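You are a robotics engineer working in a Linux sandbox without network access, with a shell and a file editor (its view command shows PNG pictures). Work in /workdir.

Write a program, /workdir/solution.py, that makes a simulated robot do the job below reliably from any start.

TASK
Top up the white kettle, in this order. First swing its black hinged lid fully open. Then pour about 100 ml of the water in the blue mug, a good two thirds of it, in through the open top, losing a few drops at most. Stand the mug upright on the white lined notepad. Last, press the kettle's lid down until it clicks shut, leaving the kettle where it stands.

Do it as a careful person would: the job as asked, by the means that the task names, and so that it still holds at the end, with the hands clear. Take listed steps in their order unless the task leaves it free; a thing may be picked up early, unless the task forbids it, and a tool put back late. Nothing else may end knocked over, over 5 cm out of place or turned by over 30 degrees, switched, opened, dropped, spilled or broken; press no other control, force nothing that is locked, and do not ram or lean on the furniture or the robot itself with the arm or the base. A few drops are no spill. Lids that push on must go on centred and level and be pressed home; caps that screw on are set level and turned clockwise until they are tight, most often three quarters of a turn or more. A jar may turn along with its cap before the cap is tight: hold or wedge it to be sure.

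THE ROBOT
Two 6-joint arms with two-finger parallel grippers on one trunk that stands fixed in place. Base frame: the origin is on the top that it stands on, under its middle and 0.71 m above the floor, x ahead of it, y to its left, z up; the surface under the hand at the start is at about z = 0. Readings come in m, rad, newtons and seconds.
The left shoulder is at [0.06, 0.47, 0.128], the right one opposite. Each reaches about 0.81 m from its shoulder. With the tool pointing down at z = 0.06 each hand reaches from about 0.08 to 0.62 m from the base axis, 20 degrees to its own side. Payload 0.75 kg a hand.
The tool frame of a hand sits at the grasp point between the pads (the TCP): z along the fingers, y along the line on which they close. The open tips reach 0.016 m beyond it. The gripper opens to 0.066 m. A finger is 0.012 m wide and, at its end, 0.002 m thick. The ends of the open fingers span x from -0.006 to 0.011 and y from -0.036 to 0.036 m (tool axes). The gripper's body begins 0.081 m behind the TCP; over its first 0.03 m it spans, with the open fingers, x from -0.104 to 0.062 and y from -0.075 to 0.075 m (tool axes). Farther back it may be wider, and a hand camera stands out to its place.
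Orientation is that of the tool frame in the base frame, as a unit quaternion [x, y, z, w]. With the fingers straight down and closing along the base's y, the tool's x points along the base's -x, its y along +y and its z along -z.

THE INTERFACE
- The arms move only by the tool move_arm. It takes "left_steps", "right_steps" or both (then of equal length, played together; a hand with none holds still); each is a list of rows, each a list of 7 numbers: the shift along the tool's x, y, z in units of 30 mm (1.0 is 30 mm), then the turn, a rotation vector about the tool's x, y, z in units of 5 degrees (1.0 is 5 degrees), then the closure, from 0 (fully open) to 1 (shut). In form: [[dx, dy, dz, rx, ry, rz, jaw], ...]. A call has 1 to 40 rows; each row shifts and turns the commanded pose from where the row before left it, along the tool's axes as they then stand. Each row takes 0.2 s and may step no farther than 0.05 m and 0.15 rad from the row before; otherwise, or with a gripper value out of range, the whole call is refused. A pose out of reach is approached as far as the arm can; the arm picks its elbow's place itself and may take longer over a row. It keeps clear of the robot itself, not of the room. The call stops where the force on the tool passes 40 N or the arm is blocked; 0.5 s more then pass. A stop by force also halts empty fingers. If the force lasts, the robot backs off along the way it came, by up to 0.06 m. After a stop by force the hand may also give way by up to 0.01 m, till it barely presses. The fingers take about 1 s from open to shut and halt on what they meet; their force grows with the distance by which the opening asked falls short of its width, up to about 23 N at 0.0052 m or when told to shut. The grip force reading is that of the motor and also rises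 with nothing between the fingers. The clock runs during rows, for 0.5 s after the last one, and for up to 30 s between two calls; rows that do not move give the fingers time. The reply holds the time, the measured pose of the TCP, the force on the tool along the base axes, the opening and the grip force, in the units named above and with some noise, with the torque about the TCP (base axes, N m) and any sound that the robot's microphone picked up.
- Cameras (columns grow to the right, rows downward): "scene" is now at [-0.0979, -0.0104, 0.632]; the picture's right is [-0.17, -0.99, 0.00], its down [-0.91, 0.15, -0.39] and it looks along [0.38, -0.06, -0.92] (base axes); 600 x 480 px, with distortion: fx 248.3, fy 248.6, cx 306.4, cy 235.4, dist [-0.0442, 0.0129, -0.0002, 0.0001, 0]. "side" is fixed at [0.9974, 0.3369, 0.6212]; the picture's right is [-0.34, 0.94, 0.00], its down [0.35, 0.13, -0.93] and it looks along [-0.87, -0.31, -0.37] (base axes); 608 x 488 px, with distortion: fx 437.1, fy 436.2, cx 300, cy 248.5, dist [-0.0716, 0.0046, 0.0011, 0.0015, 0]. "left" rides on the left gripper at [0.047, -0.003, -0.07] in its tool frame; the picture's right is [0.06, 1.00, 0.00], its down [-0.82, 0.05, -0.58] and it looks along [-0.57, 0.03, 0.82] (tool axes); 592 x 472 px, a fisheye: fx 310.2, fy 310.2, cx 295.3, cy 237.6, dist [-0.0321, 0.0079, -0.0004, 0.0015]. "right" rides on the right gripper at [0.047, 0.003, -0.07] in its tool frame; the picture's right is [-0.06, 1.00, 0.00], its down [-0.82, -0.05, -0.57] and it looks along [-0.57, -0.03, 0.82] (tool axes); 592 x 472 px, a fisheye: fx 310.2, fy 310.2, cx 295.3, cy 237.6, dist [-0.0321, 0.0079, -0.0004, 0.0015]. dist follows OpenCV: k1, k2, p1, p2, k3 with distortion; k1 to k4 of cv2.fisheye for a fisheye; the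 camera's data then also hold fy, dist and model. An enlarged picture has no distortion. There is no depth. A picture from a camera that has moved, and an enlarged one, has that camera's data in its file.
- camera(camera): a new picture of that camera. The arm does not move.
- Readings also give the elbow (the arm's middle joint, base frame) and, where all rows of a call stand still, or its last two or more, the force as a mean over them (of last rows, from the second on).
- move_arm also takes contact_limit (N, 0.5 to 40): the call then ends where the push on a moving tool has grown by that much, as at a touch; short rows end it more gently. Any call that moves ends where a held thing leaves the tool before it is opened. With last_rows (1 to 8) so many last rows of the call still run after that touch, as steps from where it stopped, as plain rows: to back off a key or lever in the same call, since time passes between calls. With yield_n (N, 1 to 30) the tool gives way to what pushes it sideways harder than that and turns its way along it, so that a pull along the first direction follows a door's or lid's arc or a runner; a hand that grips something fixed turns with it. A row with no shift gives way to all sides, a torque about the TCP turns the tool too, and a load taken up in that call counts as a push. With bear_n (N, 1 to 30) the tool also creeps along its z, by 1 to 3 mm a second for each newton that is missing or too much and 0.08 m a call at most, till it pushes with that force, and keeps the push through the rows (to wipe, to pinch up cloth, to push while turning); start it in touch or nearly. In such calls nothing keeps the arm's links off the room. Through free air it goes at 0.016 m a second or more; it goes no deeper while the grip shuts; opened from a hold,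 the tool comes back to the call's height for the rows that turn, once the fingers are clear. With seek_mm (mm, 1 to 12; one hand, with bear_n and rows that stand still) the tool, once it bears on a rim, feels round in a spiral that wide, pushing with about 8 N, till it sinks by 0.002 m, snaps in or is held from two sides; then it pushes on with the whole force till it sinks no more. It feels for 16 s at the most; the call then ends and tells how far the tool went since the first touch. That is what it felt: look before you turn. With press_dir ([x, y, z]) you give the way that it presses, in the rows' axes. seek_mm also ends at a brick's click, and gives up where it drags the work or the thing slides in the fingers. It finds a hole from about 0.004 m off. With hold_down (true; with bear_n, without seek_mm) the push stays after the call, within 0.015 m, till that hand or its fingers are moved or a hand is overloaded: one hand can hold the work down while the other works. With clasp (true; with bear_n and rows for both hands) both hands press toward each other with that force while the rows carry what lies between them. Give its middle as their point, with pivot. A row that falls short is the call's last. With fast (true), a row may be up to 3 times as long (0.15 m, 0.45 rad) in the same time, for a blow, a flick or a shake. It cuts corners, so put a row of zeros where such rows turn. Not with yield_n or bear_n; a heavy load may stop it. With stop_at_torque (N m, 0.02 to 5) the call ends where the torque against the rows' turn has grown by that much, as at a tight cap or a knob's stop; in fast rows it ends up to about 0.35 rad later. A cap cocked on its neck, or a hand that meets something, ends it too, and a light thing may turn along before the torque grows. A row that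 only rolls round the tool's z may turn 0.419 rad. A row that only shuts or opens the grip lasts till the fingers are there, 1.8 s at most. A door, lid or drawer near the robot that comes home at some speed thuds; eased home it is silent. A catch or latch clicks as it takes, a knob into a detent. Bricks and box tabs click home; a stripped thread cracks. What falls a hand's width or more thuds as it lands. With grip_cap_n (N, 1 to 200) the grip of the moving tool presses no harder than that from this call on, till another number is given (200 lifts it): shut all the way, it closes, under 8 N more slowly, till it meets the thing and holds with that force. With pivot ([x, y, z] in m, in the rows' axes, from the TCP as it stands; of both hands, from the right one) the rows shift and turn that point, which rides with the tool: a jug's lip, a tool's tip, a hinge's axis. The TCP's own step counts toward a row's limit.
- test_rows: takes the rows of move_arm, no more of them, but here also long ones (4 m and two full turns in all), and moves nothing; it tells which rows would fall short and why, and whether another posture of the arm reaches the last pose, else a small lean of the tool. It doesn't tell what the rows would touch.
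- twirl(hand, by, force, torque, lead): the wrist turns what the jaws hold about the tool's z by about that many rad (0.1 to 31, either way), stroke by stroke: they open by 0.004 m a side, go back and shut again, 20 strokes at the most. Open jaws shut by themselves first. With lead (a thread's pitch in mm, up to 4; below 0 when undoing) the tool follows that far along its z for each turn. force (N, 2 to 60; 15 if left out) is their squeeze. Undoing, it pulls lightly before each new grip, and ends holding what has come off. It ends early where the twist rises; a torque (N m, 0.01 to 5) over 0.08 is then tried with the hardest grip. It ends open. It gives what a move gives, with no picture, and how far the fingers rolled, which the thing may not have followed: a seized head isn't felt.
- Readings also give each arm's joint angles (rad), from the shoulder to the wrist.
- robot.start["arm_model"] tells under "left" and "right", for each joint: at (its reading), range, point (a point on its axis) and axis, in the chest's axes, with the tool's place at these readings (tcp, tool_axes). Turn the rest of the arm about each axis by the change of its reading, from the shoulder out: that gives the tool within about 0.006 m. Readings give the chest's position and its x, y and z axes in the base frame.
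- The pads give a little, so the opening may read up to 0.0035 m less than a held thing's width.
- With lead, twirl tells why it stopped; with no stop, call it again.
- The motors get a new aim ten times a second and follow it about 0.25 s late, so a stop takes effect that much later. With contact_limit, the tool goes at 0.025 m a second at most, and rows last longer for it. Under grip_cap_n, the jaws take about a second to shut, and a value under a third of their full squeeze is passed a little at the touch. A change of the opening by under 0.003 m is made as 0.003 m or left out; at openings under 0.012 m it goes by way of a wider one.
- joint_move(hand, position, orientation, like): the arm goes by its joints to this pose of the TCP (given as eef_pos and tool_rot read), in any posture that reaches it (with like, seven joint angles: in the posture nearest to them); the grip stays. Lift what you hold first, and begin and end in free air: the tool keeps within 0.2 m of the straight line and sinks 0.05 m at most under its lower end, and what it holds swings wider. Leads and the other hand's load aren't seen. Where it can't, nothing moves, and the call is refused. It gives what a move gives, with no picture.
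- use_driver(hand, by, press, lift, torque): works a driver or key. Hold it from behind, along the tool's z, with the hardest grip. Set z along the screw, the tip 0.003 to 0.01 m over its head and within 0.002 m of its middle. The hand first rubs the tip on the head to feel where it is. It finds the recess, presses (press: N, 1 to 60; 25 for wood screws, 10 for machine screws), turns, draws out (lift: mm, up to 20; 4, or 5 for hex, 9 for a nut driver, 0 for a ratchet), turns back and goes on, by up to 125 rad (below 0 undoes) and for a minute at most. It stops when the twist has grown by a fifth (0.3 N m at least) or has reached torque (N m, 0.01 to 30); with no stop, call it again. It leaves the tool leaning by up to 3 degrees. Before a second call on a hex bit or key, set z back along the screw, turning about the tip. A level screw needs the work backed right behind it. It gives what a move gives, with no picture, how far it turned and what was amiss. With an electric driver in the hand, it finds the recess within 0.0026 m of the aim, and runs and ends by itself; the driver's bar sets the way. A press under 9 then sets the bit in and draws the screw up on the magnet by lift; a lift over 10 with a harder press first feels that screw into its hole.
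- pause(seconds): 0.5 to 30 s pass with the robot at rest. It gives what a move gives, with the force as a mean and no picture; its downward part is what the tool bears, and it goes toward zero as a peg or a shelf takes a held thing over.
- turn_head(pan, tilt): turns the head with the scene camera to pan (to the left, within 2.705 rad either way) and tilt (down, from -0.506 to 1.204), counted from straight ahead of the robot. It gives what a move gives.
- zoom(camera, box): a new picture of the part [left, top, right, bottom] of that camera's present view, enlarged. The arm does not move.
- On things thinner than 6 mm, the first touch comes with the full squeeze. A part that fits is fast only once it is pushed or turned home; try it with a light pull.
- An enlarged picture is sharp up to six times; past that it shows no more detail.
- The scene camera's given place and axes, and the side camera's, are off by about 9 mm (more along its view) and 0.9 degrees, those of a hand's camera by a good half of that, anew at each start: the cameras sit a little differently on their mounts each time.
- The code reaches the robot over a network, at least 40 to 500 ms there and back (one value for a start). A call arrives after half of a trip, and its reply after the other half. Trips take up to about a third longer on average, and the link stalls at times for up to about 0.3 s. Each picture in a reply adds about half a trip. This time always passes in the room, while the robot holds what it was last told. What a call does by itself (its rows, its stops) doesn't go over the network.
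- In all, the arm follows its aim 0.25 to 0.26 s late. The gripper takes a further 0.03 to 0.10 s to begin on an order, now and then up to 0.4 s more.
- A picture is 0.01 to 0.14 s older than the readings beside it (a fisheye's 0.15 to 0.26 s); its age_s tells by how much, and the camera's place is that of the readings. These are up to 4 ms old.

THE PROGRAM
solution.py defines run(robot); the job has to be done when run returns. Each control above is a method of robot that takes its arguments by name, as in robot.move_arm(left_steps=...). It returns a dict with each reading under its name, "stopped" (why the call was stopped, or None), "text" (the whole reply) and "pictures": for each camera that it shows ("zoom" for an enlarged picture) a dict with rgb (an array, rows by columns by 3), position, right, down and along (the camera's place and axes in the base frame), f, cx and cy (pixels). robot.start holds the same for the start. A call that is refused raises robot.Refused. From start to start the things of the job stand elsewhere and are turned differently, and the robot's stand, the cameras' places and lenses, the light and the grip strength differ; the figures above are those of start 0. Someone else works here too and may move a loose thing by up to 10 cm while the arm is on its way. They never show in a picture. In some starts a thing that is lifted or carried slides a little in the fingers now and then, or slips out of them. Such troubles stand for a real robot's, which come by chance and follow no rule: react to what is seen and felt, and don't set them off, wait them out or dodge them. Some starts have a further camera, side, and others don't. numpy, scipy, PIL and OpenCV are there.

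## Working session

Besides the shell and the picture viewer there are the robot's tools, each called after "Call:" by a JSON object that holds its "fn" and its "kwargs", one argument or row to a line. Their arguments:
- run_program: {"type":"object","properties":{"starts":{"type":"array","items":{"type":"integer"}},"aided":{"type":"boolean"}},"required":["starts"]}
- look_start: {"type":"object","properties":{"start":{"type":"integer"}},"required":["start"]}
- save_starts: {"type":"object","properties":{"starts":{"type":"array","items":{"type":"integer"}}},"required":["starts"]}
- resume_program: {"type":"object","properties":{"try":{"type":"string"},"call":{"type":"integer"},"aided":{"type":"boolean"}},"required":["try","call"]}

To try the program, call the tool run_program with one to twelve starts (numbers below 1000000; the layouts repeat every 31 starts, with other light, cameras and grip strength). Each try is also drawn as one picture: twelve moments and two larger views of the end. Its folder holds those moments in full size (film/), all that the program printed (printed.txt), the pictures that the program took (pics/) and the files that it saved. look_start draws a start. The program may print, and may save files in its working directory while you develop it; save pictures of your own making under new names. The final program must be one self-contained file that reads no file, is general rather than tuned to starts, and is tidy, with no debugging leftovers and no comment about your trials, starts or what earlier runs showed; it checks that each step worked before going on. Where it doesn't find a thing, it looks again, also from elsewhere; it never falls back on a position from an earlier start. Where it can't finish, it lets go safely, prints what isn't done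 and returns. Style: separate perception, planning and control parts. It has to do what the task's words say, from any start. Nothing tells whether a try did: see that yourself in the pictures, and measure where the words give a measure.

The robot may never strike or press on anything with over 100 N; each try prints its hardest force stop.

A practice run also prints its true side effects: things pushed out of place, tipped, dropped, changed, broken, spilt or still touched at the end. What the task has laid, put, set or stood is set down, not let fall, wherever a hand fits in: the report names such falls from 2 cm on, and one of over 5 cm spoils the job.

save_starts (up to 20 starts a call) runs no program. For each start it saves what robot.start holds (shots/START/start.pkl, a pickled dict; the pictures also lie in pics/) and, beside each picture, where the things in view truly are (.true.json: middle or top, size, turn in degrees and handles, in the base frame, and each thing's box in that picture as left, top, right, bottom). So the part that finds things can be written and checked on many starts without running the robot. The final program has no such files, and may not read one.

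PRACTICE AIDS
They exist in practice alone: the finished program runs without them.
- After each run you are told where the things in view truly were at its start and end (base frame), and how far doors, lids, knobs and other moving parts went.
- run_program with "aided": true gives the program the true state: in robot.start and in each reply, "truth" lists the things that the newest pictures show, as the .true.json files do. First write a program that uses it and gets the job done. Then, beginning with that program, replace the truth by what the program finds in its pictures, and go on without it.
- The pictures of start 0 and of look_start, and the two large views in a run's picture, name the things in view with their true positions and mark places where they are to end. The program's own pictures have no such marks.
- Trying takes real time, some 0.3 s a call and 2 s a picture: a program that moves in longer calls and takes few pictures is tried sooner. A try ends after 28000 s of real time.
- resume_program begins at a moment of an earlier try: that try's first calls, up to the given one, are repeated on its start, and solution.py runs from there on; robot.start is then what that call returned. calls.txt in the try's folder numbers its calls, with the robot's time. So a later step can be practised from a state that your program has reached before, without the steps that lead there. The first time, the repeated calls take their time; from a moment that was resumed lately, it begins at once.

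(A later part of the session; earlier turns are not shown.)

```bash
cd /workdir; cat src/g_control.py src/h_job.py
```

```text
# =====================================================================================
# Control: the arms and the cameras
# =====================================================================================

REST = np.array([0, -0.335, 1.587, 0, 1.9, 0])
# Each joint sags with the levers (m) of the hand and of the mug, and trails its aim by a friction that grows with them.
HAND_SAG, MUG_SAG = np.array([[0, 2.63, 1.5, 4.25, 1.22, 0], [0, 1.14, 0.41, 2.93, 2.11, 0]]) * DEG
FRICTION, LOAD_FRICTION = np.array([[0.13, 0.30, 0.31, 0.12, 0.09, 0.17], [0, 1.54, 0.28, 1.43, 1.19, 0]]) * DEG
BRISK, CARRYING, SLOW, CREEPING = (0.03, 0.12), (0.016, 0.07), (0.01, 0.05), (0.004, 0.025)  # m and rad a row


class Hitch(Exception):
    """A step has gone otherwise than planned."""


class Arm:
    """Moves one arm along paths of its true joint angles, making up for friction and sag."""

    def __init__(self, robot, survey, hand):
        self.robot, self.survey, self.hand = robot, survey, hand
        self.gap = OPEN
        self.take_over()

    shoulder = property(lambda self: self.survey.shoulder(self.hand))
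    read = property(lambda self: self.survey.read[self.hand])
    joints = property(lambda self: self.survey.joints(self.hand))
    tool = property(lambda self: self.survey.tool(self.hand))
    holds_mug = property(lambda self: self.survey.holder == self.hand)

    def take_over(self):
        """Starts afresh from where the arm is; so does the robot after a stop."""
        self.aim = tool_at(SHOULDER[self.hand], self.read - self.slack(self.joints)[0])
        self.push, self.trim, self.arrivals = np.zeros(6), np.zeros(6), 0

    def tool_balls(self):
        return held_balls(self.survey.grip()) if self.holds_mug else finger_balls(self.gap)

    def send(self, rows, **options):
        rows = np.c_[rows, np.full(len(rows), 1 - self.gap / OPEN)]
        for first in range(0, len(rows), 40):
            reply = self.robot.move_arm(**{self.hand + "_steps": rows[first:first + 40].tolist()}, **options)
            self.survey.take_readings(reply)
            if reply["stopped"]:
                self.take_over()
                raise Hitch(f"the {self.hand} arm was stopped: {reply['stopped']}")

    def slack(self, joints):
        """By how much each joint sags, and by how much it trails its aim, in these postures."""
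        tools = tool_at(self.shoulder, joints[..., None, :] + 1e-4 * np.eye(7, 6))
        heights = carry(tools, [-0.12 * Z, 0.03 * Z])[..., 2]
        hand, mug = np.moveaxis(heights[..., 6:, :] - heights[..., :6, :], -1, 0) / 1e-4
        mug = mug * self.holds_mug
        return HAND_SAG * hand + MUG_SAG * mug, FRICTION + LOAD_FRICTION * np.abs(hand + 0.25 * mug)

    def leads(self, joints):
        """How far the aims must lead the joints along a path. The trim fades as a joint goes on or turns back."""
        sag, friction = self.slack(joints)
        leads = []
        for change, band in zip(np.diff(joints, axis=0, prepend=joints[:1]), friction):
            push = np.clip(self.push + change / (0.1 * DEG), -1, 1)
            self.trim = self.trim * np.exp(-np.abs(change) / (15 * DEG) - 0.4 * np.abs(push - self.push))
            self.push = push
            leads.append(band * push + self.trim)
        return leads - sag

    def move(self, waypoints, pace, touching=False):
        """Goes through joint waypoints. In free air, it learns from what it misses by."""
        joints = between(np.r_[[self.joints], np.reshape(waypoints, (-1, 6))], 20)
        reads = joints - self.survey.part((self.hand, "joints"))
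        aimed = reads + self.leads(joints)
        aims = paced(np.r_[[self.aim], tool_at(SHOULDER[self.hand], aimed)], pace)
        steps = inverse(aims[:-1]) @ aims[1:]
        self.aim = aims[-1]
        self.send(np.r_[np.c_[steps[:, :3, 3] / 0.03, turn_of(steps) / (5 * DEG)], np.zeros((1, 6))])
        miss = wrap(self.read - reads[-1])
        apart, turned = distance(self.tool, tool_at(self.shoulder, joints[-1]))
        if apart > 0.04 or turned > 0.2:
            raise Hitch(f"the {self.hand} arm did not get where it was sent")
        if not touching:
            self.arrivals += 1
            share = max(1 / (self.arrivals + 1), 0.2)
            self.aim = tool_at(SHOULDER[self.hand], aimed[-1] + share * miss)
            self.trim = np.clip(self.trim - (1 - share) * miss * np.abs(self.push), -0.7 * DEG, 0.7 * DEG)

    def follow(self, tools, pace, touching=False):
        """Goes through tool poses that lie close together."""
        joints = np.unwrap(np.r_[[self.joints], joints_for(self.shoulder, np.reshape(tools, (-1, 4, 4)))], axis=0)[1:]
        if freedom(joints).min() < min(-0.15, freedom(self.joints)):
            raise Hitch(f"the way is out of the {self.hand} arm's reach")
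        self.move(joints, pace, touching)

    def slide(self, tool, pace, touching=False):
        """Goes to a tool pose in a straight line."""
        self.follow(nudged(self.tool, np.linspace(0, 1, 7)[1:, None] * difference(self.tool, tool)), pace, touching)

    def settle(self, tool, within=0.002):
        for _ in range(4):
            apart, turned = distance(self.tool, tool)
            if apart < within and turned < 0.5 * DEG:
                return
            self.follow(tool, SLOW)

    def travel(self, joints, room):
        """Goes to a posture by a route round the obstacles, keeping a held mug nearly upright."""
        pace, tilt = (CARRYING, 30 * DEG) if self.holds_mug else (BRISK, np.pi)
        route = plan_route(self.shoulder, self.joints, joints, room, self.tool_balls(), tilt)
        if route is None:
            raise Hitch(f"the {self.hand} arm has no free route")
        self.move(route[1:], pace)

    def set_fingers(self, gap, force=200):
        """Opens or shuts the fingers, and returns the gap at which they stop."""
        self.gap = gap
        self.send(np.zeros((3, 6)), grip_cap_n=force)
        return self.survey.gap[self.hand]


def paced(poses, pace):
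    """Evenly spaced poses along a dense path, none farther from the last than a row of this pace."""
    steps = difference(poses[:-1], poses[1:])
    lengths = np.maximum(np.linalg.norm(steps[:, :3], axis=1) / pace[0], np.linalg.norm(steps[:, 3:], axis=1) / pace[1])
    marks = np.r_[0, np.cumsum(lengths + 1e-9)]
    places = np.interp(np.linspace(0, marks[-1], int(marks[-1]) + 2), marks, np.arange(len(poses)))
    legs = np.minimum(places.astype(int), len(steps) - 1)
    return np.array([nudged(poses[leg], (place - leg) * steps[leg]) for leg, place in zip(legs, places)])


class Eyes:
    """Takes pictures and wraps them for the survey."""

    def __init__(self, robot, survey):
        self.robot, self.survey = robot, survey
        self.lens = survey.view("scene", robot.start["pictures"]["scene"])

    def look(self, camera):
        view = self.survey.view(camera, self.robot.camera(camera=camera)["pictures"][camera])
        if camera == "scene":
            self.lens = view
        return view

    def aim_head(self, pan, tilt):
        self.robot.turn_head(pan=pan, tilt=tilt)
        return self.look("scene")

    def close_up(self, name):
        """An enlarged picture of a thing from the scene camera."""
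        self.lens.pose = self.lens.camera(self.survey.state)
        middle = carry(self.survey.place(name), MIDDLE[name] * 0.8)
        half = self.lens.focal[0] * (0.1 if name == "mug" else 0.19) / np.linalg.norm(middle - self.lens.eye) + 15
        centre = np.clip(self.lens.project(middle), half, self.lens.size - 1 - half)
        reply = self.robot.zoom(camera="scene", box=np.r_[centre - half, centre + half].round(1).tolist())
        return self.survey.view("scene", reply["pictures"]["zoom"])


# =====================================================================================
# The job
# =====================================================================================

WANTED = 100.0  # ml
EMPTY = 0.0015  # fingers that shut closer than this hold nothing
POURING = (0.02, 2.4 * DEG)
LAGGING_TILT = 4 * DEG  # the flow dies down a little before the water is level with the lip
WORK_AREA = spots_round(np.array([0.25, -0.08, 0]), 0.52)
HEAD_AIMS = [(-0.3, 1.12), (-0.8, 1.2), (0.3, 1.0)]


class Job:
    def __init__(self, robot):
        self.survey = Survey(robot.start)
        self.eyes = Eyes(robot, self.survey)
        self.arms = {hand: Arm(robot, self.survey, hand) for hand in HANDS}
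        self.vantages = {hand: [] for hand in HANDS}
        self.ways_out = {}  # for each hand that is close to something, the pose to back out to
        self.water_at_first = self.water = None
        self.tipped_to = None
        for hand in HANDS:
            self.survey.observe_fingers(self.survey.view(hand, robot.start["pictures"][hand]))

    # ----- keeping track of things -----

    def room(self, hand, other_at_rest=False):
        survey, other = self.survey, self.arms[HANDS[hand == "left"]]
        known = {name: survey.place(name) for name in survey.anchors}
        return Room(known.get("kettle"), survey.lid, None if survey.holder == hand else known.get("mug"),
                    rods_of(other.shoulder, REST if other_at_rest else other.joints))

    def seek(self, view, name):
        """Seeks a thing in a picture: near where it was, and then anywhere."""
        survey, areas = self.survey, [WORK_AREA]
        if name in survey.anchors:
            areas.insert(0, spots_round(survey.place(name)[:3, 3], 0.14))
        lids = [survey.lid, LID_OPEN * (survey.lid < 0.5)] if name == "kettle" else [survey.lid]
        return any(survey.find(view, name, spots, lids) for spots in areas)

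    def locate(self, name):
        """Finds a thing anew with the scene camera, or else from other head poses and with the hands."""
        if any(self.seek(self.eyes.aim_head(*aim), name) for aim in HEAD_AIMS):
            self.survey.observe(self.eyes.close_up(name), name)
            return
        self.eyes.aim_head(*HEAD_AIMS[0])
        for arm in self.arms.values():
            overlook = vantage(arm.shoulder, self.survey.mount(arm.hand), np.array([0.25, 0, 0.2]) + 0.3 * arm.shoulder * Y,
                               REST, self.room(arm.hand).but(floor=0.31))
            if overlook is not None and not arm.holds_mug:
                self.use(arm).travel(overlook, self.room(arm.hand))
                if self.seek(self.eyes.look(arm.hand), name):
                    return
        raise Hitch(f"the {name} is not to be seen")

    def take_stock(self):
        """Gets the hands out of the way and makes sure of where everything is."""
        survey = self.survey
        if survey.holder and survey.gap[survey.holder] < EMPTY:
            survey.leave_mug(0.0)
        for arm in self.arms.values():
            self.back_out(arm)
        for name in ("kettle", "mug", "pad"):
            if name not in survey.anchors:
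                self.locate(name)
            elif (name != "mug" or not survey.holder) and not survey.observe(self.eyes.close_up(name), name):
                if not self.seek(self.eyes.look("scene"), name):
                    self.clear_away()
                    self.locate(name)

    def confirm(self, name, *cameras):
        """Makes sure that a thing is where it is supposed to be, and returns the picture that shows it."""
        for camera in cameras:
            view = self.eyes.close_up(name) if camera == "scene" else self.eyes.look(camera)
            if self.survey.observe(view, name) or self.survey.observe_loosely(view, name):
                return view
        raise Hitch(f"the {name} is not where it was")

    def view_from(self, arm, name, posture):
        """Takes a hand's camera to a new vantage of a thing. Tells whether there was one."""
        room, target = self.room(arm.hand), carry(self.survey.place(name), MIDDLE[name])
        joints = vantage(arm.shoulder, self.survey.mount(arm.hand), target, posture, room, self.vantages[arm.hand][-3:])
        if joints is not None:
            arm.gap = OPEN
            arm.travel(joints, room)
            self.vantages[arm.hand].append(joints)
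        return joints is not None

    def study_kettle(self, arm, tools):
        """Looks at the kettle from near these poses of the tool, which also shows up the arm's errors there."""
        for tool in tools:
            if self.view_from(arm, "kettle", joints_for(arm.shoulder, tool)):
                self.confirm("kettle", arm.hand, "scene")

    # ----- coming and going -----

    def back_out(self, arm):
        if arm.hand in self.ways_out:
            if not arm.holds_mug and arm.gap < AJAR:
                arm.set_fingers(AJAR)
            for tool in self.ways_out.pop(arm.hand):
                arm.slide(tool, SLOW)

    def park(self, arm):
        self.back_out(arm)
        if np.abs(arm.joints - REST).max() > 0.15:
            arm.travel(REST, self.room(arm.hand))

    def use(self, arm):
        for other in self.arms.values():
            if other is not arm:
                self.park(other)
        return arm

    def close_in(self, arm, name, grasp):
        """Brings the open fingers to grasp(the thing's pose), looking at it again on the way."""
        survey = self.survey
        arm.gap = AJAR
        arm.travel(joints_for(arm.shoulder, backed_off(grasp(survey.place(name)))), self.room(arm.hand))
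        for way in (0.045, 0.0):
            self.confirm(name, arm.hand, "scene")
            goal = grasp(survey.place(name))
            self.ways_out[arm.hand] = [backed_off(goal)]
            arm.slide(backed_off(goal, way + 0.004), SLOW)
        arm.settle(goal)

    # ----- the lid -----

    def take_knob(self):
        """Picks an arm and a swing, and pinches the lid's knob."""
        def plan(hand):
            return plan_swing(self.arms[hand].shoulder, self.room(hand, other_at_rest=True))

        self.free_hands()
        scores = {hand: plan(hand)[0] + 0.2 * bool(self.vantages[hand]) for hand in HANDS}
        arm = self.use(self.arms[max(scores, key=scores.get)])
        survey, swing = self.survey, plan(arm.hand)[1]
        if np.isfinite(scores[arm.hand]):
            ends = [LID_OPEN - survey.lid, survey.lid][len(self.vantages[arm.hand]) >= 2:]
            self.study_kettle(arm, [backed_off(swing.tool(survey.place("kettle"), angle)) for angle in ends])
        score, swing = plan(arm.hand)
        if not np.isfinite(score):
            raise Hitch("no hand reaches the lid's knob")
        self.close_in(arm, "kettle", lambda kettle: swing.tool(kettle, survey.lid))
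        if not 0.015 < arm.set_fingers(0, force=12) < 0.03:
            raise Hitch("the fingers missed the lid's knob")
        return arm, swing

    def swing_lid(self, arm, swing, angle):
        survey = self.survey
        kettle, first = survey.place("kettle"), survey.lid
        try:
            arm.follow(swing.tool(kettle, np.linspace(first, angle, 15)[1:]), (0.006, 0.05), touching=True)
        finally:
            survey.lid = np.clip(angle, 0, LID_OPEN)
            self.ways_out[arm.hand] = [backed_off(arm.tool)]

    def see_lid(self, *views):
        """Reads the lid's angle from pictures. Tells whether they show it."""
        survey = self.survey
        for view in views:
            survey.mask(view, "kettle")
        angle = lid_angle_seen(views, survey.place("kettle"))
        if angle is not None:
            survey.lid = LID_OPEN if angle > LID_OPEN - 5 * DEG else angle
            survey.clicked &= angle == 0
        return angle is not None

    def check_lid(self):
        self.see_lid(self.confirm("kettle", "scene"))

    def leave_knob(self, arm):
        """Lets go of the knob, and sees how the lid then stands."""
        self.survey.loosen("kettle", on_table(0.005, 3))
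        self.back_out(arm)
        if not self.see_lid(self.confirm("kettle", arm.hand, "scene"), self.eyes.close_up("kettle")):
            self.park(arm)
            self.check_lid()

    def open_lid(self):
        if self.survey.lid < LID_OPEN:
            arm, swing = self.take_knob()
            self.swing_lid(arm, swing, LID_OPEN + 1.5 * DEG)
            self.leave_knob(arm)
        if self.survey.lid < LID_OPEN:
            raise Hitch("the lid is not fully open")

    def shut_lid(self):
        survey = self.survey
        if survey.lid > 0 or not survey.clicked:
            arm, swing = self.take_knob()
            kettle, survey.clicked = survey.place("kettle"), False
            self.swing_lid(arm, swing, 2 * DEG)
            survey.lid = 0.0
            for depth in np.linspace(0.001, 0.016, 7):
                if not survey.clicked:
                    arm.follow(pose(-depth * Z) @ swing.tool(kettle, 0.0), CREEPING, touching=True)
            self.leave_knob(arm)
        if survey.lid > 0 or not survey.clicked:
            raise Hitch("the lid has not clicked shut")

    # ----- the mug -----

    def check_grip(self, arm):
        """Sees how the mug sits in the fingers now, and returns the picture."""
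        if self.survey.gap[arm.hand] < EMPTY:
            self.survey.leave_mug(0.0)
            raise Hitch("the mug has left the fingers")
        view = self.eyes.look(arm.hand)
        for _ in range(3):
            self.survey.allow_slip()
            if self.survey.observe(view, "mug"):
                return view
        raise Hitch("the mug is not to be made out in the fingers")

    def take_mug(self, arm, rate):
        """Lifts the mug by the grip that is best to take and that rate() likes best for what follows."""
        survey = self.survey

        def best_grip():
            score = standing_merit(arm.shoulder, survey.place("mug"), GRIPS, self.room(arm.hand)) + rate()
            score -= 0.03 * np.abs(joints_for(arm.shoulder, survey.place("mug") @ GRIPS)[:, 5])
            if not np.isfinite(score.max()):
                raise Hitch(f"the {arm.hand} hand has no good grip on the mug")
            return GRIPS[np.argmax(score)]

        if self.view_from(arm, "mug", joints_for(arm.shoulder, survey.place("mug") @ backed_off(best_grip(), 0.15))):
            if not survey.find(self.eyes.look(arm.hand), "mug", spots_round(survey.place("mug")[:3, 3], 0.035)):
                self.confirm("mug", "scene")
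        grip = best_grip()
        self.close_in(arm, "mug", lambda mug: mug @ grip)
        if not EMPTY < arm.set_fingers(0) < 0.012:
            raise Hitch("the fingers missed the mug's wall")
        stand = survey.place("mug")
        survey.take_mug(arm.hand)
        self.check_grip(arm)
        self.ways_out[arm.hand] = [pose(LIFT * Z) @ stand @ survey.grip()]
        self.back_out(arm)
        self.check_grip(arm)

    def stand_merit(self, arm, mugs):
        """Rates poses for setting down the held mug."""
        grip = self.survey.grip()
        turn = np.abs(joints_for(arm.shoulder, mugs @ grip)[:, 5] - arm.joints[5])
        return standing_merit(arm.shoulder, mugs, grip, self.room(arm.hand)) - 0.05 * turn

    def set_down(self, arm, stand, check=None):
        """Stands the held mug at stand(), which check() may correct on the way, and lets go."""
        survey = self.survey
        arm.travel(joints_for(arm.shoulder, pose(LIFT * Z) @ stand() @ survey.grip()), self.room(arm.hand))
        self.check_grip(arm)
        if check:
            check()
        goal = stand() @ survey.grip()
        self.ways_out[arm.hand] = [pose(LIFT * Z) @ goal]
        arm.slide(pose(0.02 * Z) @ goal, SLOW)
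        arm.slide(pose(0.008 * Z) @ goal, CREEPING)
        for height in np.arange(0.003, -0.02, -0.003):
            arm.follow(pose(height * Z) @ goal, CREEPING, touching=True)
            if arm.tool[2, 3] - goal[2, 3] - height > 0.0035:
                break
        else:
            raise Hitch("the mug has found nothing to stand on")
        survey.leave_mug(stand()[2, 3])
        self.ways_out[arm.hand] = [backed_off(arm.tool)]
        self.back_out(arm)
        self.confirm("mug", arm.hand, "scene")

    def bare_stands(self):
        """Poses for the mug on bare table that both arms reach, the roomiest first."""
        view, survey = self.eyes.look("scene"), self.survey
        room = self.room("left", other_at_rest=True).but(mug=None, floor=None)
        spots = spots_round(np.array([0.2, 0, 0]), 0.25, 0.02)
        spots = spots[np.max([radius_of(spots - arm.shoulder) for arm in self.arms.values()], 0) < 0.57]
        survey.mask(view, "table")
        score = np.minimum(room.gaps(spots + 0.06 * Z), 0.11) - 0.03 * clutter_on(view, spots)
        return free_stands(spots[np.argsort(-score)[:10]], room, 0.02)

    def free_hands(self):
        """Stands a mug that is still held on the pad or the table."""
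        arm = self.arms.get(self.survey.holder)
        if arm:
            self.back_out(arm)
            stands = np.r_[self.pad_stands()[0], self.bare_stands()]
            self.set_down(arm, lambda: stands[np.argmax(self.stand_merit(arm, stands))])

    def pass_mug(self, giver, taker, rate):
        """One arm stands the mug where the other has a grip on it that rate() likes."""
        if not giver.holds_mug:
            self.park(taker)
            self.take_mug(giver, lambda: 0.0)
        stands = self.bare_stands()
        score = (standing_merit(taker.shoulder, stands[:, None], GRIPS, self.room(taker.hand, other_at_rest=True)) + rate()).max(1, initial=-np.inf)
        score += self.stand_merit(giver, stands)
        if not np.isfinite(score.max(initial=-np.inf)):
            raise Hitch("there is no spot for the mug that both hands reach")
        self.set_down(giver, lambda: stands[np.argmax(score)])

    def fetch_mug(self, rate_for, prepare):
        """Gets the mug into the hand that can best use it, by rate_for(arm), and returns that arm."""
        survey = self.survey
        rates = {hand: rate_for(arm) for hand, arm in self.arms.items()}
        direct = {hand: (standing_merit(arm.shoulder, survey.place("mug"), GRIPS, self.room(hand, other_at_rest=True)) + rates[hand]).max()
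                  if not survey.holder else -np.inf for hand, arm in self.arms.items()}
        hand = max(HANDS, key=lambda hand: max(direct[hand], rates[hand].max() + 1.5))
        if not np.isfinite(rates[hand].max()):
            raise Hitch("neither arm reaches there with the mug")
        arm = self.arms[hand]
        if not np.isfinite(direct[hand]):
            self.pass_mug(self.arms[survey.holder or HANDS[hand == "left"]], arm, lambda: rates[hand])
        prepare(self.use(arm))
        self.take_mug(arm, lambda: rate_for(arm))
        return arm

    # ----- the pour -----

    def ready_tilt(self):
        """A tilt at which nothing flows yet."""
        return min(tilt_holding(self.water or 150) - 7 * DEG, 50 * DEG)

    def pour_plan(self, arm, grip):
        return plan_pour(arm.shoulder, grip, self.room(arm.hand, other_at_rest=True), self.ready_tilt())

    def gauge(self, arm):
        """Measures the water in the held mug, which is first set upright."""
        survey = self.survey
        arm.travel(plan_upright(arm.shoulder, arm.joints, survey.grip(), self.room(arm.hand)), self.room(arm.hand))
        for turn in (0, 25, -50):
            mug = survey.place("mug")
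            arm.settle(standing(mug, mug[2, 3]) @ spin(Z, turn * DEG) @ survey.grip(), within=0.01)
            water = water_seen(self.check_grip(arm), survey.place("mug"))
            if water is not None:
                return water
        raise Hitch("the water in the mug is not to be seen")

    def tip(self, arm, pour, last_tilt):
        """Tips the mug over the kettle's mouth as far as last_tilt, and back."""
        survey, ready = self.survey, self.ready_tilt()

        def tool(tilt):
            return pour.mug(survey.place("kettle"), tilt) @ survey.grip()

        entry = plan_entry(arm.shoulder, tool(ready), self.room(arm.hand), arm.tool_balls())
        arm.travel(entry, self.room(arm.hand))
        self.see_lid(self.confirm("kettle", "scene", arm.hand))
        if survey.lid < LID_OPEN:
            raise Hitch("the lid is no longer open")
        self.check_grip(arm)
        self.ways_out[arm.hand] = [arm.tool]
        arm.slide(tool(ready), CREEPING)
        arm.settle(tool(ready), within=0.003)
        self.ways_out[arm.hand].insert(0, arm.tool)
        arm.follow(tool(np.linspace(ready, last_tilt, 12)[1:]), POURING)
        arm.send(np.zeros((10, 6)))
        self.check_grip(arm)
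        self.tipped_to = tilt_of(survey.place("mug"))
        arm.follow(tool(np.linspace(self.tipped_to, ready, 8)[1:]), SLOW)
        arm.send(np.zeros((4, 6)))
        self.back_out(arm)

    def pour_water(self):
        survey = self.survey

        def study(arm):
            scores, pours = zip(*[self.pour_plan(arm, grip) for grip in GRIPS])
            best = np.argmax(scores)
            tilts = np.array([self.ready_tilt(), 70 * DEG])[len(self.vantages[arm.hand]) >= 2:]
            self.study_kettle(arm, pours[best].mug(survey.place("kettle"), tilts) @ GRIPS[best])

        self.open_lid()
        arm = self.arms.get(survey.holder)
        if arm is None or not np.isfinite(self.pour_plan(arm, survey.grip())[0]):
            arm = self.fetch_mug(lambda arm: np.array([self.pour_plan(arm, grip)[0] for grip in GRIPS]), study)
        for _ in range(4):
            self.water = self.gauge(arm)
            self.water_at_first = self.water_at_first or self.water
            rest = max(self.water_at_first - WANTED, 15.0)
            if self.water < rest + 8:
                print(f"poured about {self.water_at_first - self.water:.0f} of {self.water_at_first:.0f} ml")
                return
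            lag = LAGGING_TILT if self.tipped_to is None else np.clip(self.tipped_to - tilt_holding(self.water), 0, 8 * DEG)
            score, pour = self.pour_plan(arm, survey.grip())
            if not np.isfinite(score):
                raise Hitch("the kettle's mouth is out of reach with this grip")
            self.tip(arm, pour, tilt_holding(rest) + lag)
        raise Hitch("too little water has left the mug")

    # ----- the pad -----

    def pad_stands(self):
        spots = carry(self.survey.place("pad"), combinations([-0.03, 0, 0.03], [-0.012, 0, 0.012], [PAD_SIZE[2]]).T)
        stands = free_stands(spots, self.room("right", other_at_rest=True).but(other=None), 0.015)
        return stands, -20 * radius_of(stands[:, :3, 3] - self.survey.place("pad")[:3, 3])

    def mug_on_pad(self):
        foot = carry(inverse(self.survey.place("pad")), self.survey.place("mug")[:3, 3])
        return not self.survey.holder and (np.abs(foot[:2]) < PAD_SIZE[:2] / 2 - 0.036).all()

    def stand_mug(self):
        survey = self.survey
        self.confirm("pad", "scene")
        if self.mug_on_pad():
            return

        def rate(arm):
            stands, central = self.pad_stands()
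            room = self.room(arm.hand, other_at_rest=True)
            return (standing_merit(arm.shoulder, stands, GRIPS[:, None], room) + central).max(1, initial=-np.inf)

        arm = self.arms.get(survey.holder)
        if arm is None or not np.isfinite(self.stand_merit(arm, self.pad_stands()[0])).any():
            arm = self.fetch_mug(rate, lambda arm: None)
        stands, central = self.pad_stands()
        on_pad = inverse(survey.place("pad")) @ stands[np.argmax(self.stand_merit(arm, stands) + central)]
        self.set_down(arm, lambda: survey.place("pad") @ on_pad, lambda: self.confirm("pad", "scene", arm.hand))
        self.confirm("pad", arm.hand, "scene")
        if not self.mug_on_pad():
            raise Hitch("the mug does not stand on the pad")

    # ----- the whole -----

    def clear_away(self):
        for arm in self.arms.values():
            self.park(arm)

    def finish(self):
        """Takes the hands away, and makes sure that the work still holds."""
        self.clear_away()
        self.take_stock()
        self.check_lid()
        self.stand_mug()
        self.shut_lid()
        self.clear_away()

    def let_go(self):
        self.free_hands()
        self.clear_away()


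def attempt(job, step, tries=6):
    """Runs a step, taking stock anew after each hitch. Tells whether it got done."""
    for number in range(tries):
        try:
            if number:
                job.take_stock()
            step()
            return True
        except Hitch as hitch:
            print(f"{step.__name__}: {hitch}")
    return False


def run(robot):
    job = Job(robot)
    steps = [("find the things", job.take_stock), ("open the lid", job.open_lid), ("pour the water", job.pour_water),
             ("stand the mug on the pad", job.stand_mug), ("shut the lid", job.shut_lid), ("check the work", job.finish)]
    for number, (_, step) in enumerate(steps):
        if not attempt(job, step):
            attempt(job, job.let_go, tries=2)
            print("Not done: " + ", ".join(name for name, _ in steps[number:]))
            return
    print("Done.")
```

```bash
cd /workdir; cat src/a_geometry.py src/b_kinematics.py src/b_solids.py src/c_camera.py
```

```text
import copy

import cv2
import numpy as np
from scipy.ndimage import uniform_filter1d
from scipy.sparse import csr_matrix
from scipy.sparse.csgraph import dijkstra
from scipy.spatial.distance import cdist
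from scipy.spatial.transform import Rotation

# =====================================================================================
# Geometry. A pose is a 4 x 4 matrix; most helpers also take stacks of them.
# =====================================================================================

X, Y, Z = np.eye(3)
DEG = np.pi / 180


def unit(v):
    return v / (np.linalg.norm(v, axis=-1, keepdims=True) + 1e-12)


def wrap(angle):
    return (angle + np.pi) % (2 * np.pi) - np.pi


def heading(angle):
    """The level direction with this bearing."""
    angle = np.asarray(angle, float)
    return np.stack([np.cos(angle), np.sin(angle), 0 * angle], -1)


def bearing(v):
    return np.arctan2(v[..., 1], v[..., 0])


def pose(shift=(0, 0, 0), turn=(0, 0, 0)):
    """The pose with this origin and this rotation vector."""
    shift, turn = np.broadcast_arrays(np.asarray(shift, float), np.asarray(turn, float))
    out = np.zeros(shift.shape[:-1] + (4, 4))
    rot = Rotation.from_rotvec(turn.reshape(-1, 3).copy()).as_matrix()
    out[..., :3, :3] = rot.reshape(shift.shape + (3,))
    out[..., :3, 3] = shift
    out[..., 3, 3] = 1
    return out


def spin(axis, angle, about=(0, 0, 0)):
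    """The turn by an angle about an axis through a point."""
    about = np.asarray(about, float)
    return pose(about, np.asarray(angle, float)[..., None] * axis) @ pose(-about)


def inverse(t):
    out = np.zeros_like(t)
    out[..., :3, :3] = np.swapaxes(t[..., :3, :3], -1, -2)
    out[..., :3, 3] = -np.einsum("...ji,...j->...i", t[..., :3, :3], t[..., :3, 3])
    out[..., 3, 3] = 1
    return out


def carry(t, points):
    """Points (n x 3, or a single one) of a frame, as seen from outside it."""
    points = np.asarray(points, float)
    if points.ndim == 1:
        return t[..., :3, :3] @ points + t[..., :3, 3]
    return points @ np.swapaxes(t[..., :3, :3], -1, -2) + t[..., None, :3, 3]


def turn_of(t):
    return Rotation.from_matrix(t[..., :3, :3].reshape(-1, 3, 3)).as_rotvec().reshape(t.shape[:-2] + (3,))


def nudged(t, step):
    """The pose shifted by step[:3] and turned by step[3:] about its origin, in outer axes."""
    step = np.asarray(step, float)
    return pose(t[:3, 3] + step[..., :3], step[..., 3:]) @ pose(-t[:3, 3]) @ t


def difference(a, b):
    """The step that nudges pose a to pose b."""
    return np.concatenate([b[..., :3, 3] - a[..., :3, 3], turn_of(b @ inverse(a))], -1)


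def distance(a, b):
    """How far apart two poses are: (metres, radians)."""
    step = difference(a, b)
    return np.linalg.norm(step[..., :3], axis=-1), np.linalg.norm(step[..., 3:], axis=-1)


def stepped(step):
    """The pose with the origin step[:3] and the rotation vector step[3:]."""
    return pose(step[..., :3], step[..., 3:])


def between(waypoints, count):
    """Evenly spaced steps along each leg of paths (the last axis but one)."""
    share = np.linspace(0, 1, count + 1)[1:, None]
    legs = waypoints[..., :-1, None, :] + share * np.diff(waypoints, axis=-2)[..., None, :]
    return np.concatenate([waypoints[..., :1, :], legs.reshape(legs.shape[:-3] + (-1, legs.shape[-1]))], -2)


def tilt_of(t):
    return np.arccos(np.clip(t[..., 2, 2], -1, 1))


def standing(t, height=0.0):
    """The upright pose at this height with the same place and bearing."""
    return pose([t[0, 3], t[1, 3], height], Z * np.arctan2(t[1, 0] - t[0, 1], t[0, 0] + t[1, 1]))


# =====================================================================================
# The arms' kinematics. Joints: waist, shoulder, elbow, forearm roll, wrist pitch, roll.
# =====================================================================================

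HANDS = ("left", "right")
SHOULDER = {"left": np.array([0.06, 0.47, 0.128]), "right": np.array([0.06, -0.47, 0.128])}
UPPER_ARM, FOREARM, HAND = np.array([0.06, 0.0, 0.3]), 0.3, 0.2
OPEN = 0.066  # the fingers' widest gap
LOWEST = np.array([-3.054, -1.815, 0.035, -3.054, -1.833, -3.054])
HIGHEST = np.array([3.054, 1.222, 3.107, 3.054, 2.199, 3.054])


def links(shoulder, joints):
    """The poses of the upper arm, the forearm and the tool."""
    q = np.moveaxis(np.asarray(joints, float), -1, 0)[..., None]
    upper = pose(shoulder, q[0] * Z) @ pose(turn=q[1] * Y)
    fore = upper @ pose(UPPER_ARM, q[2] * Y) @ pose(turn=q[3] * Z)
    return upper, fore, fore @ pose(FOREARM * Z, q[4] * Y) @ pose(HAND * Z, q[5] * Z)


def tool_at(shoulder, joints):
    return links(shoulder, joints)[2]


def joints_for(shoulder, tool):
    """The joints that put the tool at a pose, or stretch toward it."""
    wrist = carry(tool, -HAND * Z) - shoulder
    upper, lean = np.linalg.norm(UPPER_ARM), np.arctan2(UPPER_ARM[0], UPPER_ARM[2])
    elbow = np.arccos(np.clip(((wrist**2).sum(-1) - upper**2 - FOREARM**2) / (2 * upper * FOREARM), -1, 1))
    rise = np.arctan2(np.hypot(wrist[..., 0], wrist[..., 1]), wrist[..., 2])
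    rise -= np.arctan2(FOREARM * np.sin(elbow), upper + FOREARM * np.cos(elbow))
    m = inverse(spin(Z, bearing(wrist)) @ spin(Y, rise + elbow)) @ tool
    return np.stack([bearing(wrist), rise - lean, elbow + lean,
                     bearing(m[..., :3, 2]), tilt_of(m), np.arctan2(m[..., 2, 1], -m[..., 2, 0])], -1)


def joints_along(shoulder, tools):
    """The joints along paths of poses (the last stacking axis), with no jumps in the rolls."""
    return np.unwrap(joints_for(shoulder, tools), axis=-2)


def freedom(joints):
    """The angle left to the nearest joint limit, straight elbow or straight wrist."""
    limits = np.minimum(joints - LOWEST, HIGHEST - joints).min(-1)
    return np.minimum(limits, np.minimum(joints[..., 2] - 0.7, joints[..., 4] - 0.2))


# =====================================================================================
# The things' shapes. Each frame stands on the table under the thing's axis, x toward its handle.
# =====================================================================================

MUG_HEIGHT, MUG_RADIUS = 0.095, 0.039
MUG_HANDLE = np.insert([(0.043, 0.080), (0.0495, 0.0827), (0.056, 0.0817), (0.063, 0.0765), (0.0677, 0.0683),
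                        (0.0696, 0.059), (0.0687, 0.050), (0.065, 0.0408), (0.059, 0.0326), (0.0515, 0.0255),
                        (0.044, 0.0214)], 1, 0, axis=1)
HANDLE_SECTION = [0.0044, 0.0066]  # half its thickness and half its width
KETTLE_HEIGHT = 0.196
HINGE, KNOB = np.array([0.0585, 0, 0.199]), np.array([-0.016, 0, 0.222])
LID_OPEN = 82 * DEG
PAD_SIZE = np.array([0.2, 0.14, 0.01])


def lid_at(angle):
    return spin(Y, angle, HINGE)


def corner(a, b):
    """The signed distance from a solid bounded by two faces at right angles, given theirs."""
    return np.hypot(np.maximum(a, 0), np.maximum(b, 0)) + np.minimum(np.maximum(a, b), 0)


def radius_of(p):
    return np.hypot(p[..., 0], p[..., 1])


def from_rod(p, a, b):
    a, along = np.asarray(a, float), np.subtract(b, a)
    share = np.clip((p - a) @ along / (along @ along), 0, 1)
    return np.linalg.norm(p - a - share[..., None] * along, axis=-1)


def from_kettle_body(p):
    wall = radius_of(p) - np.interp(p[..., 2], [0.03, KETTLE_HEIGHT], [0.078, 0.058])
    spout = 0.5 * (-0.082 - p[..., 0]) + 0.8 * np.abs(p[..., 1]) + 0.35 * (KETTLE_HEIGHT - p[..., 2]) - 0.003
    return corner(np.minimum(wall, np.maximum(spout, np.maximum(p[..., 0], -0.082 - p[..., 0]))), p[..., 2] - KETTLE_HEIGHT)


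def from_kettle_handle(p):
    loop = corner(np.abs(p[..., 0] - 0.05) - 0.045, np.abs(p[..., 2] - 0.11) - 0.043) - 0.028
    return np.where(p[..., 0] > 0.03, np.hypot(loop, p[..., 1]) - 0.012, np.linalg.norm(p - [0.06, 0, 0.11], axis=-1))


def from_kettle_switch(p):
    return from_rod(p, 0.025 * Z, 0.112 * heading(-57 * DEG) + 0.025 * Z) - 0.018


def from_lid(p):
    """The signed distance from the lid with its knob, in the frame that swings with it."""
    r, z = radius_of(p), p[..., 2]
    dome = 0.21 - 0.01 * np.minimum(r / 0.057, 1) ** 2
    plate = corner(np.maximum(r - 0.057, -0.041 - p[..., 0]), np.maximum(0.195 - z, z - dome))
    return np.minimum(plate, corner(radius_of(p - KNOB) - 0.0115, np.abs(z - 0.217) - 0.01))


def from_mug(p):
    body = corner(radius_of(p) - MUG_RADIUS, p[..., 2] - MUG_HEIGHT)
    return np.minimum(body, from_rod(p, (0.05, 0, 0.04), (0.05, 0, 0.06)) - 0.028)


def from_robot(p):
    """The signed distance from the camera mast and the arms' pedestals."""
    mast = np.minimum(from_rod(p, (0, 0, 0.07), (-0.165, 0, 0.58)) - 0.024, corner(radius_of(p) - 0.05, p[..., 2] - 0.075))
    mirrored = np.stack([p[..., 0], np.abs(p[..., 1]), p[..., 2]], -1)
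    return np.minimum(mast, corner(radius_of(mirrored - SHOULDER["left"]) - 0.08, p[..., 2] - 0.2))


def balls(points, radius):
    points = np.reshape(points, (-1, 3))
    return np.c_[points, np.full(len(points), radius)]


def carry_balls(t, spheres):
    points = carry(t, spheres[:, :3])
    return np.concatenate([points, np.broadcast_to(spheres[:, 3:], points.shape[:-1] + (1,))], -1)


def finger_balls(gap):
    return np.array([(x, side * (gap / 2 + y), z, r) for side in (1, -1) for x, y, z, r in [
        (0.005, 0.002, 0.011, 0.006), (0.003, 0.004, 0, 0.009), (0.002, 0.007, -0.015, 0.014),
        (0, 0.012, -0.035, 0.021), (0, 0.015, -0.06, 0.028)]])


GRIPPER_BALLS = np.r_[
    balls([(x, y, -0.096) for x in (-0.012, 0.012) for y in np.linspace(-0.064, 0.064, 6)], 0.018),
    [(0.05, 0, -0.085, 0.018), (0.035, 0, -0.105, 0.016), (-0.022, 0, -0.125, 0.03), (-0.06, 0, -0.125, 0.023),
     (-0.1, 0, -0.116, 0.036), (0, 0, -0.16, 0.034), (0, 0, -0.2, 0.036)]]
FOREARM_BALLS = balls(np.linspace(0, 0.25, 6)[:, None] * Z, 0.04)
UPPER_ARM_BALLS = balls(np.linspace(0.2, 0.3, 2)[:, None] * Z, 0.04)
MUG_BALLS = np.r_[
    balls([0.033 * heading(np.arange(12) * 30 * DEG) + z * Z for z in np.linspace(0.005, 0.09, 5)], 0.006)]
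MUG_HANDLE_BALLS = balls(MUG_HANDLE[1::2], 0.008)


def arm_balls(shoulder, joints, tool_balls):
    upper, fore, tool = links(shoulder, joints)
    return np.concatenate([carry_balls(upper, UPPER_ARM_BALLS), carry_balls(fore, FOREARM_BALLS),
                           carry_balls(tool, np.r_[GRIPPER_BALLS, tool_balls])], -2)


# =====================================================================================
# Perception: cameras, and fitting the outline of a known shape to a picture
# =====================================================================================

BLUE, DARK = 0, 1  # the picture channels in which edges are sought


class View:
    """A picture together with its camera."""

    def __init__(self, picture):
        self.rgb = picture["rgb"]
        self.size = np.array(self.rgb.shape[1::-1])
        axes = np.stack([picture["right"], picture["down"], picture["along"]], 1)
        self.pose = pose(picture["position"], Rotation.from_matrix(axes).as_rotvec())
        self.focal = np.array([picture["f"], picture.get("fy", picture["f"])])
        self.centre = np.array([picture["cx"], picture["cy"]])
        self.dist = picture.get("dist")
        self.fisheye = picture.get("model") == "fisheye"
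        self.uncover()
        smooth = cv2.GaussianBlur(self.rgb.astype(np.float32), (0, 0), 0.8)
        red, blue = smooth[..., 0], smooth[..., 2]
        grey = smooth.mean(2)
        self.channels = [(blue - red) / (blue + red + 20) / 0.12, -grey / np.float32(0.17 * np.percentile(grey, 85) + 1)]

    @property
    def eye(self):
        return self.pose[:3, 3]

    def project(self, points):
        local = (np.asarray(points, float) - self.eye) @ self.pose[:3, :3]
        k = self.dist
        if self.fisheye:
            r = radius_of(local) + 1e-9
            a = np.arctan2(r, local[..., 2])
            gain = a * np.polyval([k[3], k[2], k[1], k[0], 1], a * a) / r
            return local[..., :2] * gain[..., None] * self.focal + self.centre
        flat = local[..., :2] / np.maximum(local[..., 2:], 1e-3)
        if k is not None:
            x, y = flat[..., 0], flat[..., 1]
            r2 = np.minimum(x * x + y * y, 4.0)
            gain = np.polyval([k[4], k[1], k[0], 1], r2)
            flat = np.stack([x * gain + 2 * k[2] * x * y + k[3] * (r2 + 2 * x * x),
                             y * gain + 2 * k[3] * x * y + k[2] * (r2 + 2 * y * y)], -1)
        return flat * self.focal + self.centre

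    def uncover(self):
        """Marks nothing as hidden but a fisheye's blind corners."""
        rows, columns = np.indices(self.rgb.shape[:2])
        corners = np.hypot(columns - self.centre[0], rows - self.centre[1]) > self.focal[0]
        self.hidden = (corners & self.fisheye).astype(np.float32)

    def hide(self, points):
        """Marks the convex hull of the points as blocking the sight."""
        points = points[carry(inverse(self.pose), points)[:, 2] > (-0.05 if self.fisheye else 0.01)]
        if len(points) < 3:
            return
        hull = cv2.convexHull(np.clip(self.project(points), -3000, 3000).astype(np.int32))
        cv2.fillConvexPoly(self.hidden, hull, 1)
        cv2.polylines(self.hidden, [hull], True, 1, 7)

    def hide_balls(self, spheres):
        ring = heading(np.arange(12) * 30 * DEG) @ self.pose[:3, :3].T
        for sphere in spheres:
            self.hide(sphere[:3] + 1.15 * sphere[3] * ring)

    def shows(self, pixels, margin=3):
        inside = ((pixels > margin) & (pixels < self.size - 1 - margin)).all(-1)
        return inside & (sample(self.hidden, pixels) < 0.5)

    def values(self, channel, pixels):
        """Channel values at pixels; the last axis but one runs along the channel numbers."""
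        out = np.zeros(pixels.shape[:-1], np.float32)
        for number, image in enumerate(self.channels):
            mine = channel == number
            if mine.any():
                out[..., mine] = sample(image, pixels[..., mine, :])
        return out


def sample(image, pixels):
    grid = np.clip(pixels, -1e4, 1e4).astype(np.float32).reshape(-1, pixels.shape[-2], 2)
    out = cv2.remap(image, grid[..., 0], grid[..., 1], cv2.INTER_LINEAR, borderMode=cv2.BORDER_REPLICATE)
    return out.reshape(pixels.shape[:-1] + image.shape[2:])


class Edges:
    """Points on the edges that a thing shows to an eye, in the thing's own frame.

    Each has a tangent and a normal that points to the side where its channel is lower."""

    def __init__(self, eye):
        self.eye = eye
        self.point = self.tangent = self.normal = np.zeros((0, 3))
        self.channel, self.handle = np.zeros(0, int), np.zeros(0, bool)

    def add(self, channel, centre, tangent, side, radius=0.0, keep=None, handle=False):
        """Adds the silhouette, on the given side, of a tube along the centre points."""
        tangent = unit(np.broadcast_to(tangent, centre.shape))
        sight = self.eye - centre
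        sight = sight - tangent * (sight * tangent).sum(1, keepdims=True)
        normal = np.cross(tangent, unit(sight))
        normal *= np.where((normal * side).sum(1, keepdims=True) < 0, -1, 1)
        radius = np.reshape(radius, (-1, 1))
        lean = np.minimum(radius / np.linalg.norm(sight, axis=1, keepdims=True), 0.99)
        point = centre + radius * (normal * np.sqrt(1 - lean**2) + unit(sight) * lean)
        seen = np.ones(len(point), bool) if keep is None else keep(point, normal)
        self.point = np.r_[self.point, point[seen]]
        self.tangent = np.r_[self.tangent, tangent[seen]]
        self.normal = np.r_[self.normal, normal[seen]]
        self.channel = np.r_[self.channel, np.full(seen.sum(), channel)]
        self.handle = np.r_[self.handle, np.full(seen.sum(), handle)]

    def add_arc(self, channel, radius, height, bearings, side=(1, 0), tube=0.0, frame=np.eye(4), keep=None):
        """Adds part of a ring round the frame's z axis; side is (outward, upward)."""
        out, up = heading(bearings) @ frame[:3, :3].T, frame[:3, 2]
        centre = frame[:3, 3] + out * radius + up * height
        self.add(channel, centre, np.cross(up, out), side[0] * out + side[1] * up, tube, keep)

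    def add_handle(self, channel, centre, radius, keep):
        """Adds both silhouettes of a bent tube."""
        tangent = np.gradient(centre, axis=0)
        for side in (1, -1):
            self.add(channel, centre, tangent, side * np.cross(tangent, self.eye - centre), radius, keep, handle=True)

    def rays(self, points, lengths):
        """Samples along the lines of sight through the points, by their way toward the eye."""
        return points + lengths[:, None, None] * unit(self.eye - points)


def edges_for(view, shape, where):
    return shape(carry(inverse(where), view.eye))


def steps_across(view, edges, poses, reach, stride=1):
    """For each pose and edge point: the picture's step across it, from -1 to 1, and whether it is in sight."""
    point, normal, channel = edges.point[::stride], edges.normal[::stride], edges.channel[::stride]
    inner = view.project(carry(poses, point - reach * normal))
    outer = view.project(carry(poses, point + reach * normal))
    return np.tanh(view.values(channel, inner) - view.values(channel, outer)), view.shows(inner) & view.shows(outer)


def contrast(view, edges, poses, reach, stride=1):
    """How well the picture agrees with the edges at each of the poses, from -1 to 1."""
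    step, shown = steps_across(view, edges, poses, reach, stride)
    return (step * shown).mean(-1)


def search(view, shape, guess, doubt, count=600):
    """Random search round a guess for the pose at which a shape's outline stands out most.

    doubt is the covariance of the step from the guess to the truth."""
    rng = np.random.default_rng(0)
    root = np.linalg.cholesky(doubt)
    draws = np.r_[np.zeros((1, 6)), rng.normal(size=(3 * count, 6))]
    for reach in (0.012, 0.009, 0.007, 0.005, 0.004, 0.003, 0.002, 0.0015, 0.001):
        edges = edges_for(view, shape, nudged(guess, root @ draws[0]))
        score = contrast(view, edges, nudged(guess, draws @ root.T), reach) - 0.003 * (draws**2).sum(1)
        elite = draws[np.argsort(-score)[:30]]
        picks = rng.integers(0, len(elite), (3, count))
        scale = root.T @ np.diag((reach * np.repeat([0.4, 8], 3)) ** -2.0) @ root
        jitter = rng.normal(size=(count, 6)) @ np.linalg.inv(np.linalg.cholesky(scale + np.eye(6)))
        draws = np.r_[elite, elite[picks[0] // 2] + 0.5 * (elite[picks[1]] - elite[picks[2]]) + jitter]
    return nudged(guess, root @ draws[0])


def locate_edges(view, edges, where, span):
    """Looks across each edge point. Returns pixels, unit normals, offsets found and their validity."""
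    pixel = view.project(carry(where, edges.point))
    along = unit(view.project(carry(where, edges.point + 1e-4 * edges.tangent)) - pixel)
    across = along[:, ::-1] * [1, -1]
    outward = view.project(carry(where, edges.point + 1e-4 * edges.normal)) - pixel
    across *= np.where((across * outward).sum(1, keepdims=True) < 0, -1, 1)
    offsets = np.arange(-span - 1, span + 1.01, 0.5)
    profile = view.values(edges.channel, pixel + offsets[:, None, None] * across)
    drop, offsets = profile[:-4] - profile[4:], offsets[2:-2]
    best = np.argmax(drop * (1 - 0.6 * (offsets[:, None] / span) ** 2), 0).clip(1, len(offsets) - 2)
    before, peak, after = (drop[best + k, np.arange(len(best))] for k in (-1, 0, 1))
    found = offsets[best] + np.clip(0.25 * (before - after) / np.minimum(before - 2 * peak + after, -1e-6), -0.5, 0.5)
    valid = (peak > 0.15) & view.shows(pixel) & view.shows(pixel + found[:, None] * across)
    return pixel, across, found, valid


class Fit:
    """A fitted pose with its covariance. Of the edge points in sight, hits tells which lie on true edges."""

    def __init__(self, where, doubt, hits, handle):
        self.pose, self.doubt = where, doubt
        self.count, self.share = hits.sum(), hits.sum() / max(len(hits), 1)
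        self.handle_share = hits[handle].mean() if handle.sum() >= 8 else None
        self.good = self.count >= 30 and self.share >= 0.6 and (self.handle_share is None or self.handle_share >= 0.4)


def fit_shape(view, shape, guess, doubt):
    """Finds a shape's outline near a guess."""
    fits = [pull_in(view, shape, where, guess, doubt) for where in (guess, search(view, shape, guess, doubt))]
    return max(fits, key=lambda fit: fit.count * fit.share)


def pull_in(view, shape, where, guess, doubt):
    """Pulls a shape's outline from a pose onto the picture's edges."""
    sureness = np.linalg.inv(doubt)
    for span in (8, 6, 4, 3, 3):
        edges = edges_for(view, shape, where)
        pixel, across, found, valid = locate_edges(view, edges, where, span)
        moved = view.project(carry(nudged(where, np.eye(6) * 1e-5), edges.point))
        slope = ((moved - pixel) * across).sum(-1).T / 1e-5
        step, off = np.zeros(6), difference(guess, where)
        for scale in np.array([1.0, 0.6, 0.4, 0.3, 0.3]) * span:
            weight = 0.3 * valid / (1 + ((found - slope @ step) / scale) ** 2) ** 2
            normal = (slope.T * weight) @ slope + sureness
            step = np.linalg.solve(normal, (slope.T * weight) @ found - sureness @ off)
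        where = nudged(where, step)
    tolerance = 1.0 + 0.0005 * view.focal[0] / np.linalg.norm(carry(where, edges.point) - view.eye, axis=1)
    hits, shown = valid & (np.abs(found - slope @ step) < tolerance), view.shows(pixel)
    return Fit(where, np.linalg.inv(normal), hits[shown], edges.handle[shown])


def likely_places(view, shape, spots, count=5):
    """The upright poses on these spots at which a shape's outline stands out most, best first."""
    poses = pose(spots[:, None], np.arange(24)[:, None] * 15 * DEG * Z).reshape(-1, 4, 4)
    eyes = carry(inverse(poses), view.eye)
    cells = np.round(eyes[:, :2] / (0.25 * view.eye[2])) @ [1, 1000]
    score = np.zeros(len(poses))
    for cell in np.unique(cells):
        mine = np.flatnonzero(cells == cell)
        score[mine] = contrast(view, shape(eyes[mine].mean(0)), poses[mine], 0.009, stride=2)
    places = []
    for _ in range(count):
        places.append(poses[np.argmax(score)])
        apart, turned = distance(places[-1], poses)
        score[(apart < 0.04) & (turned < 0.6)] = -1
    return places
```

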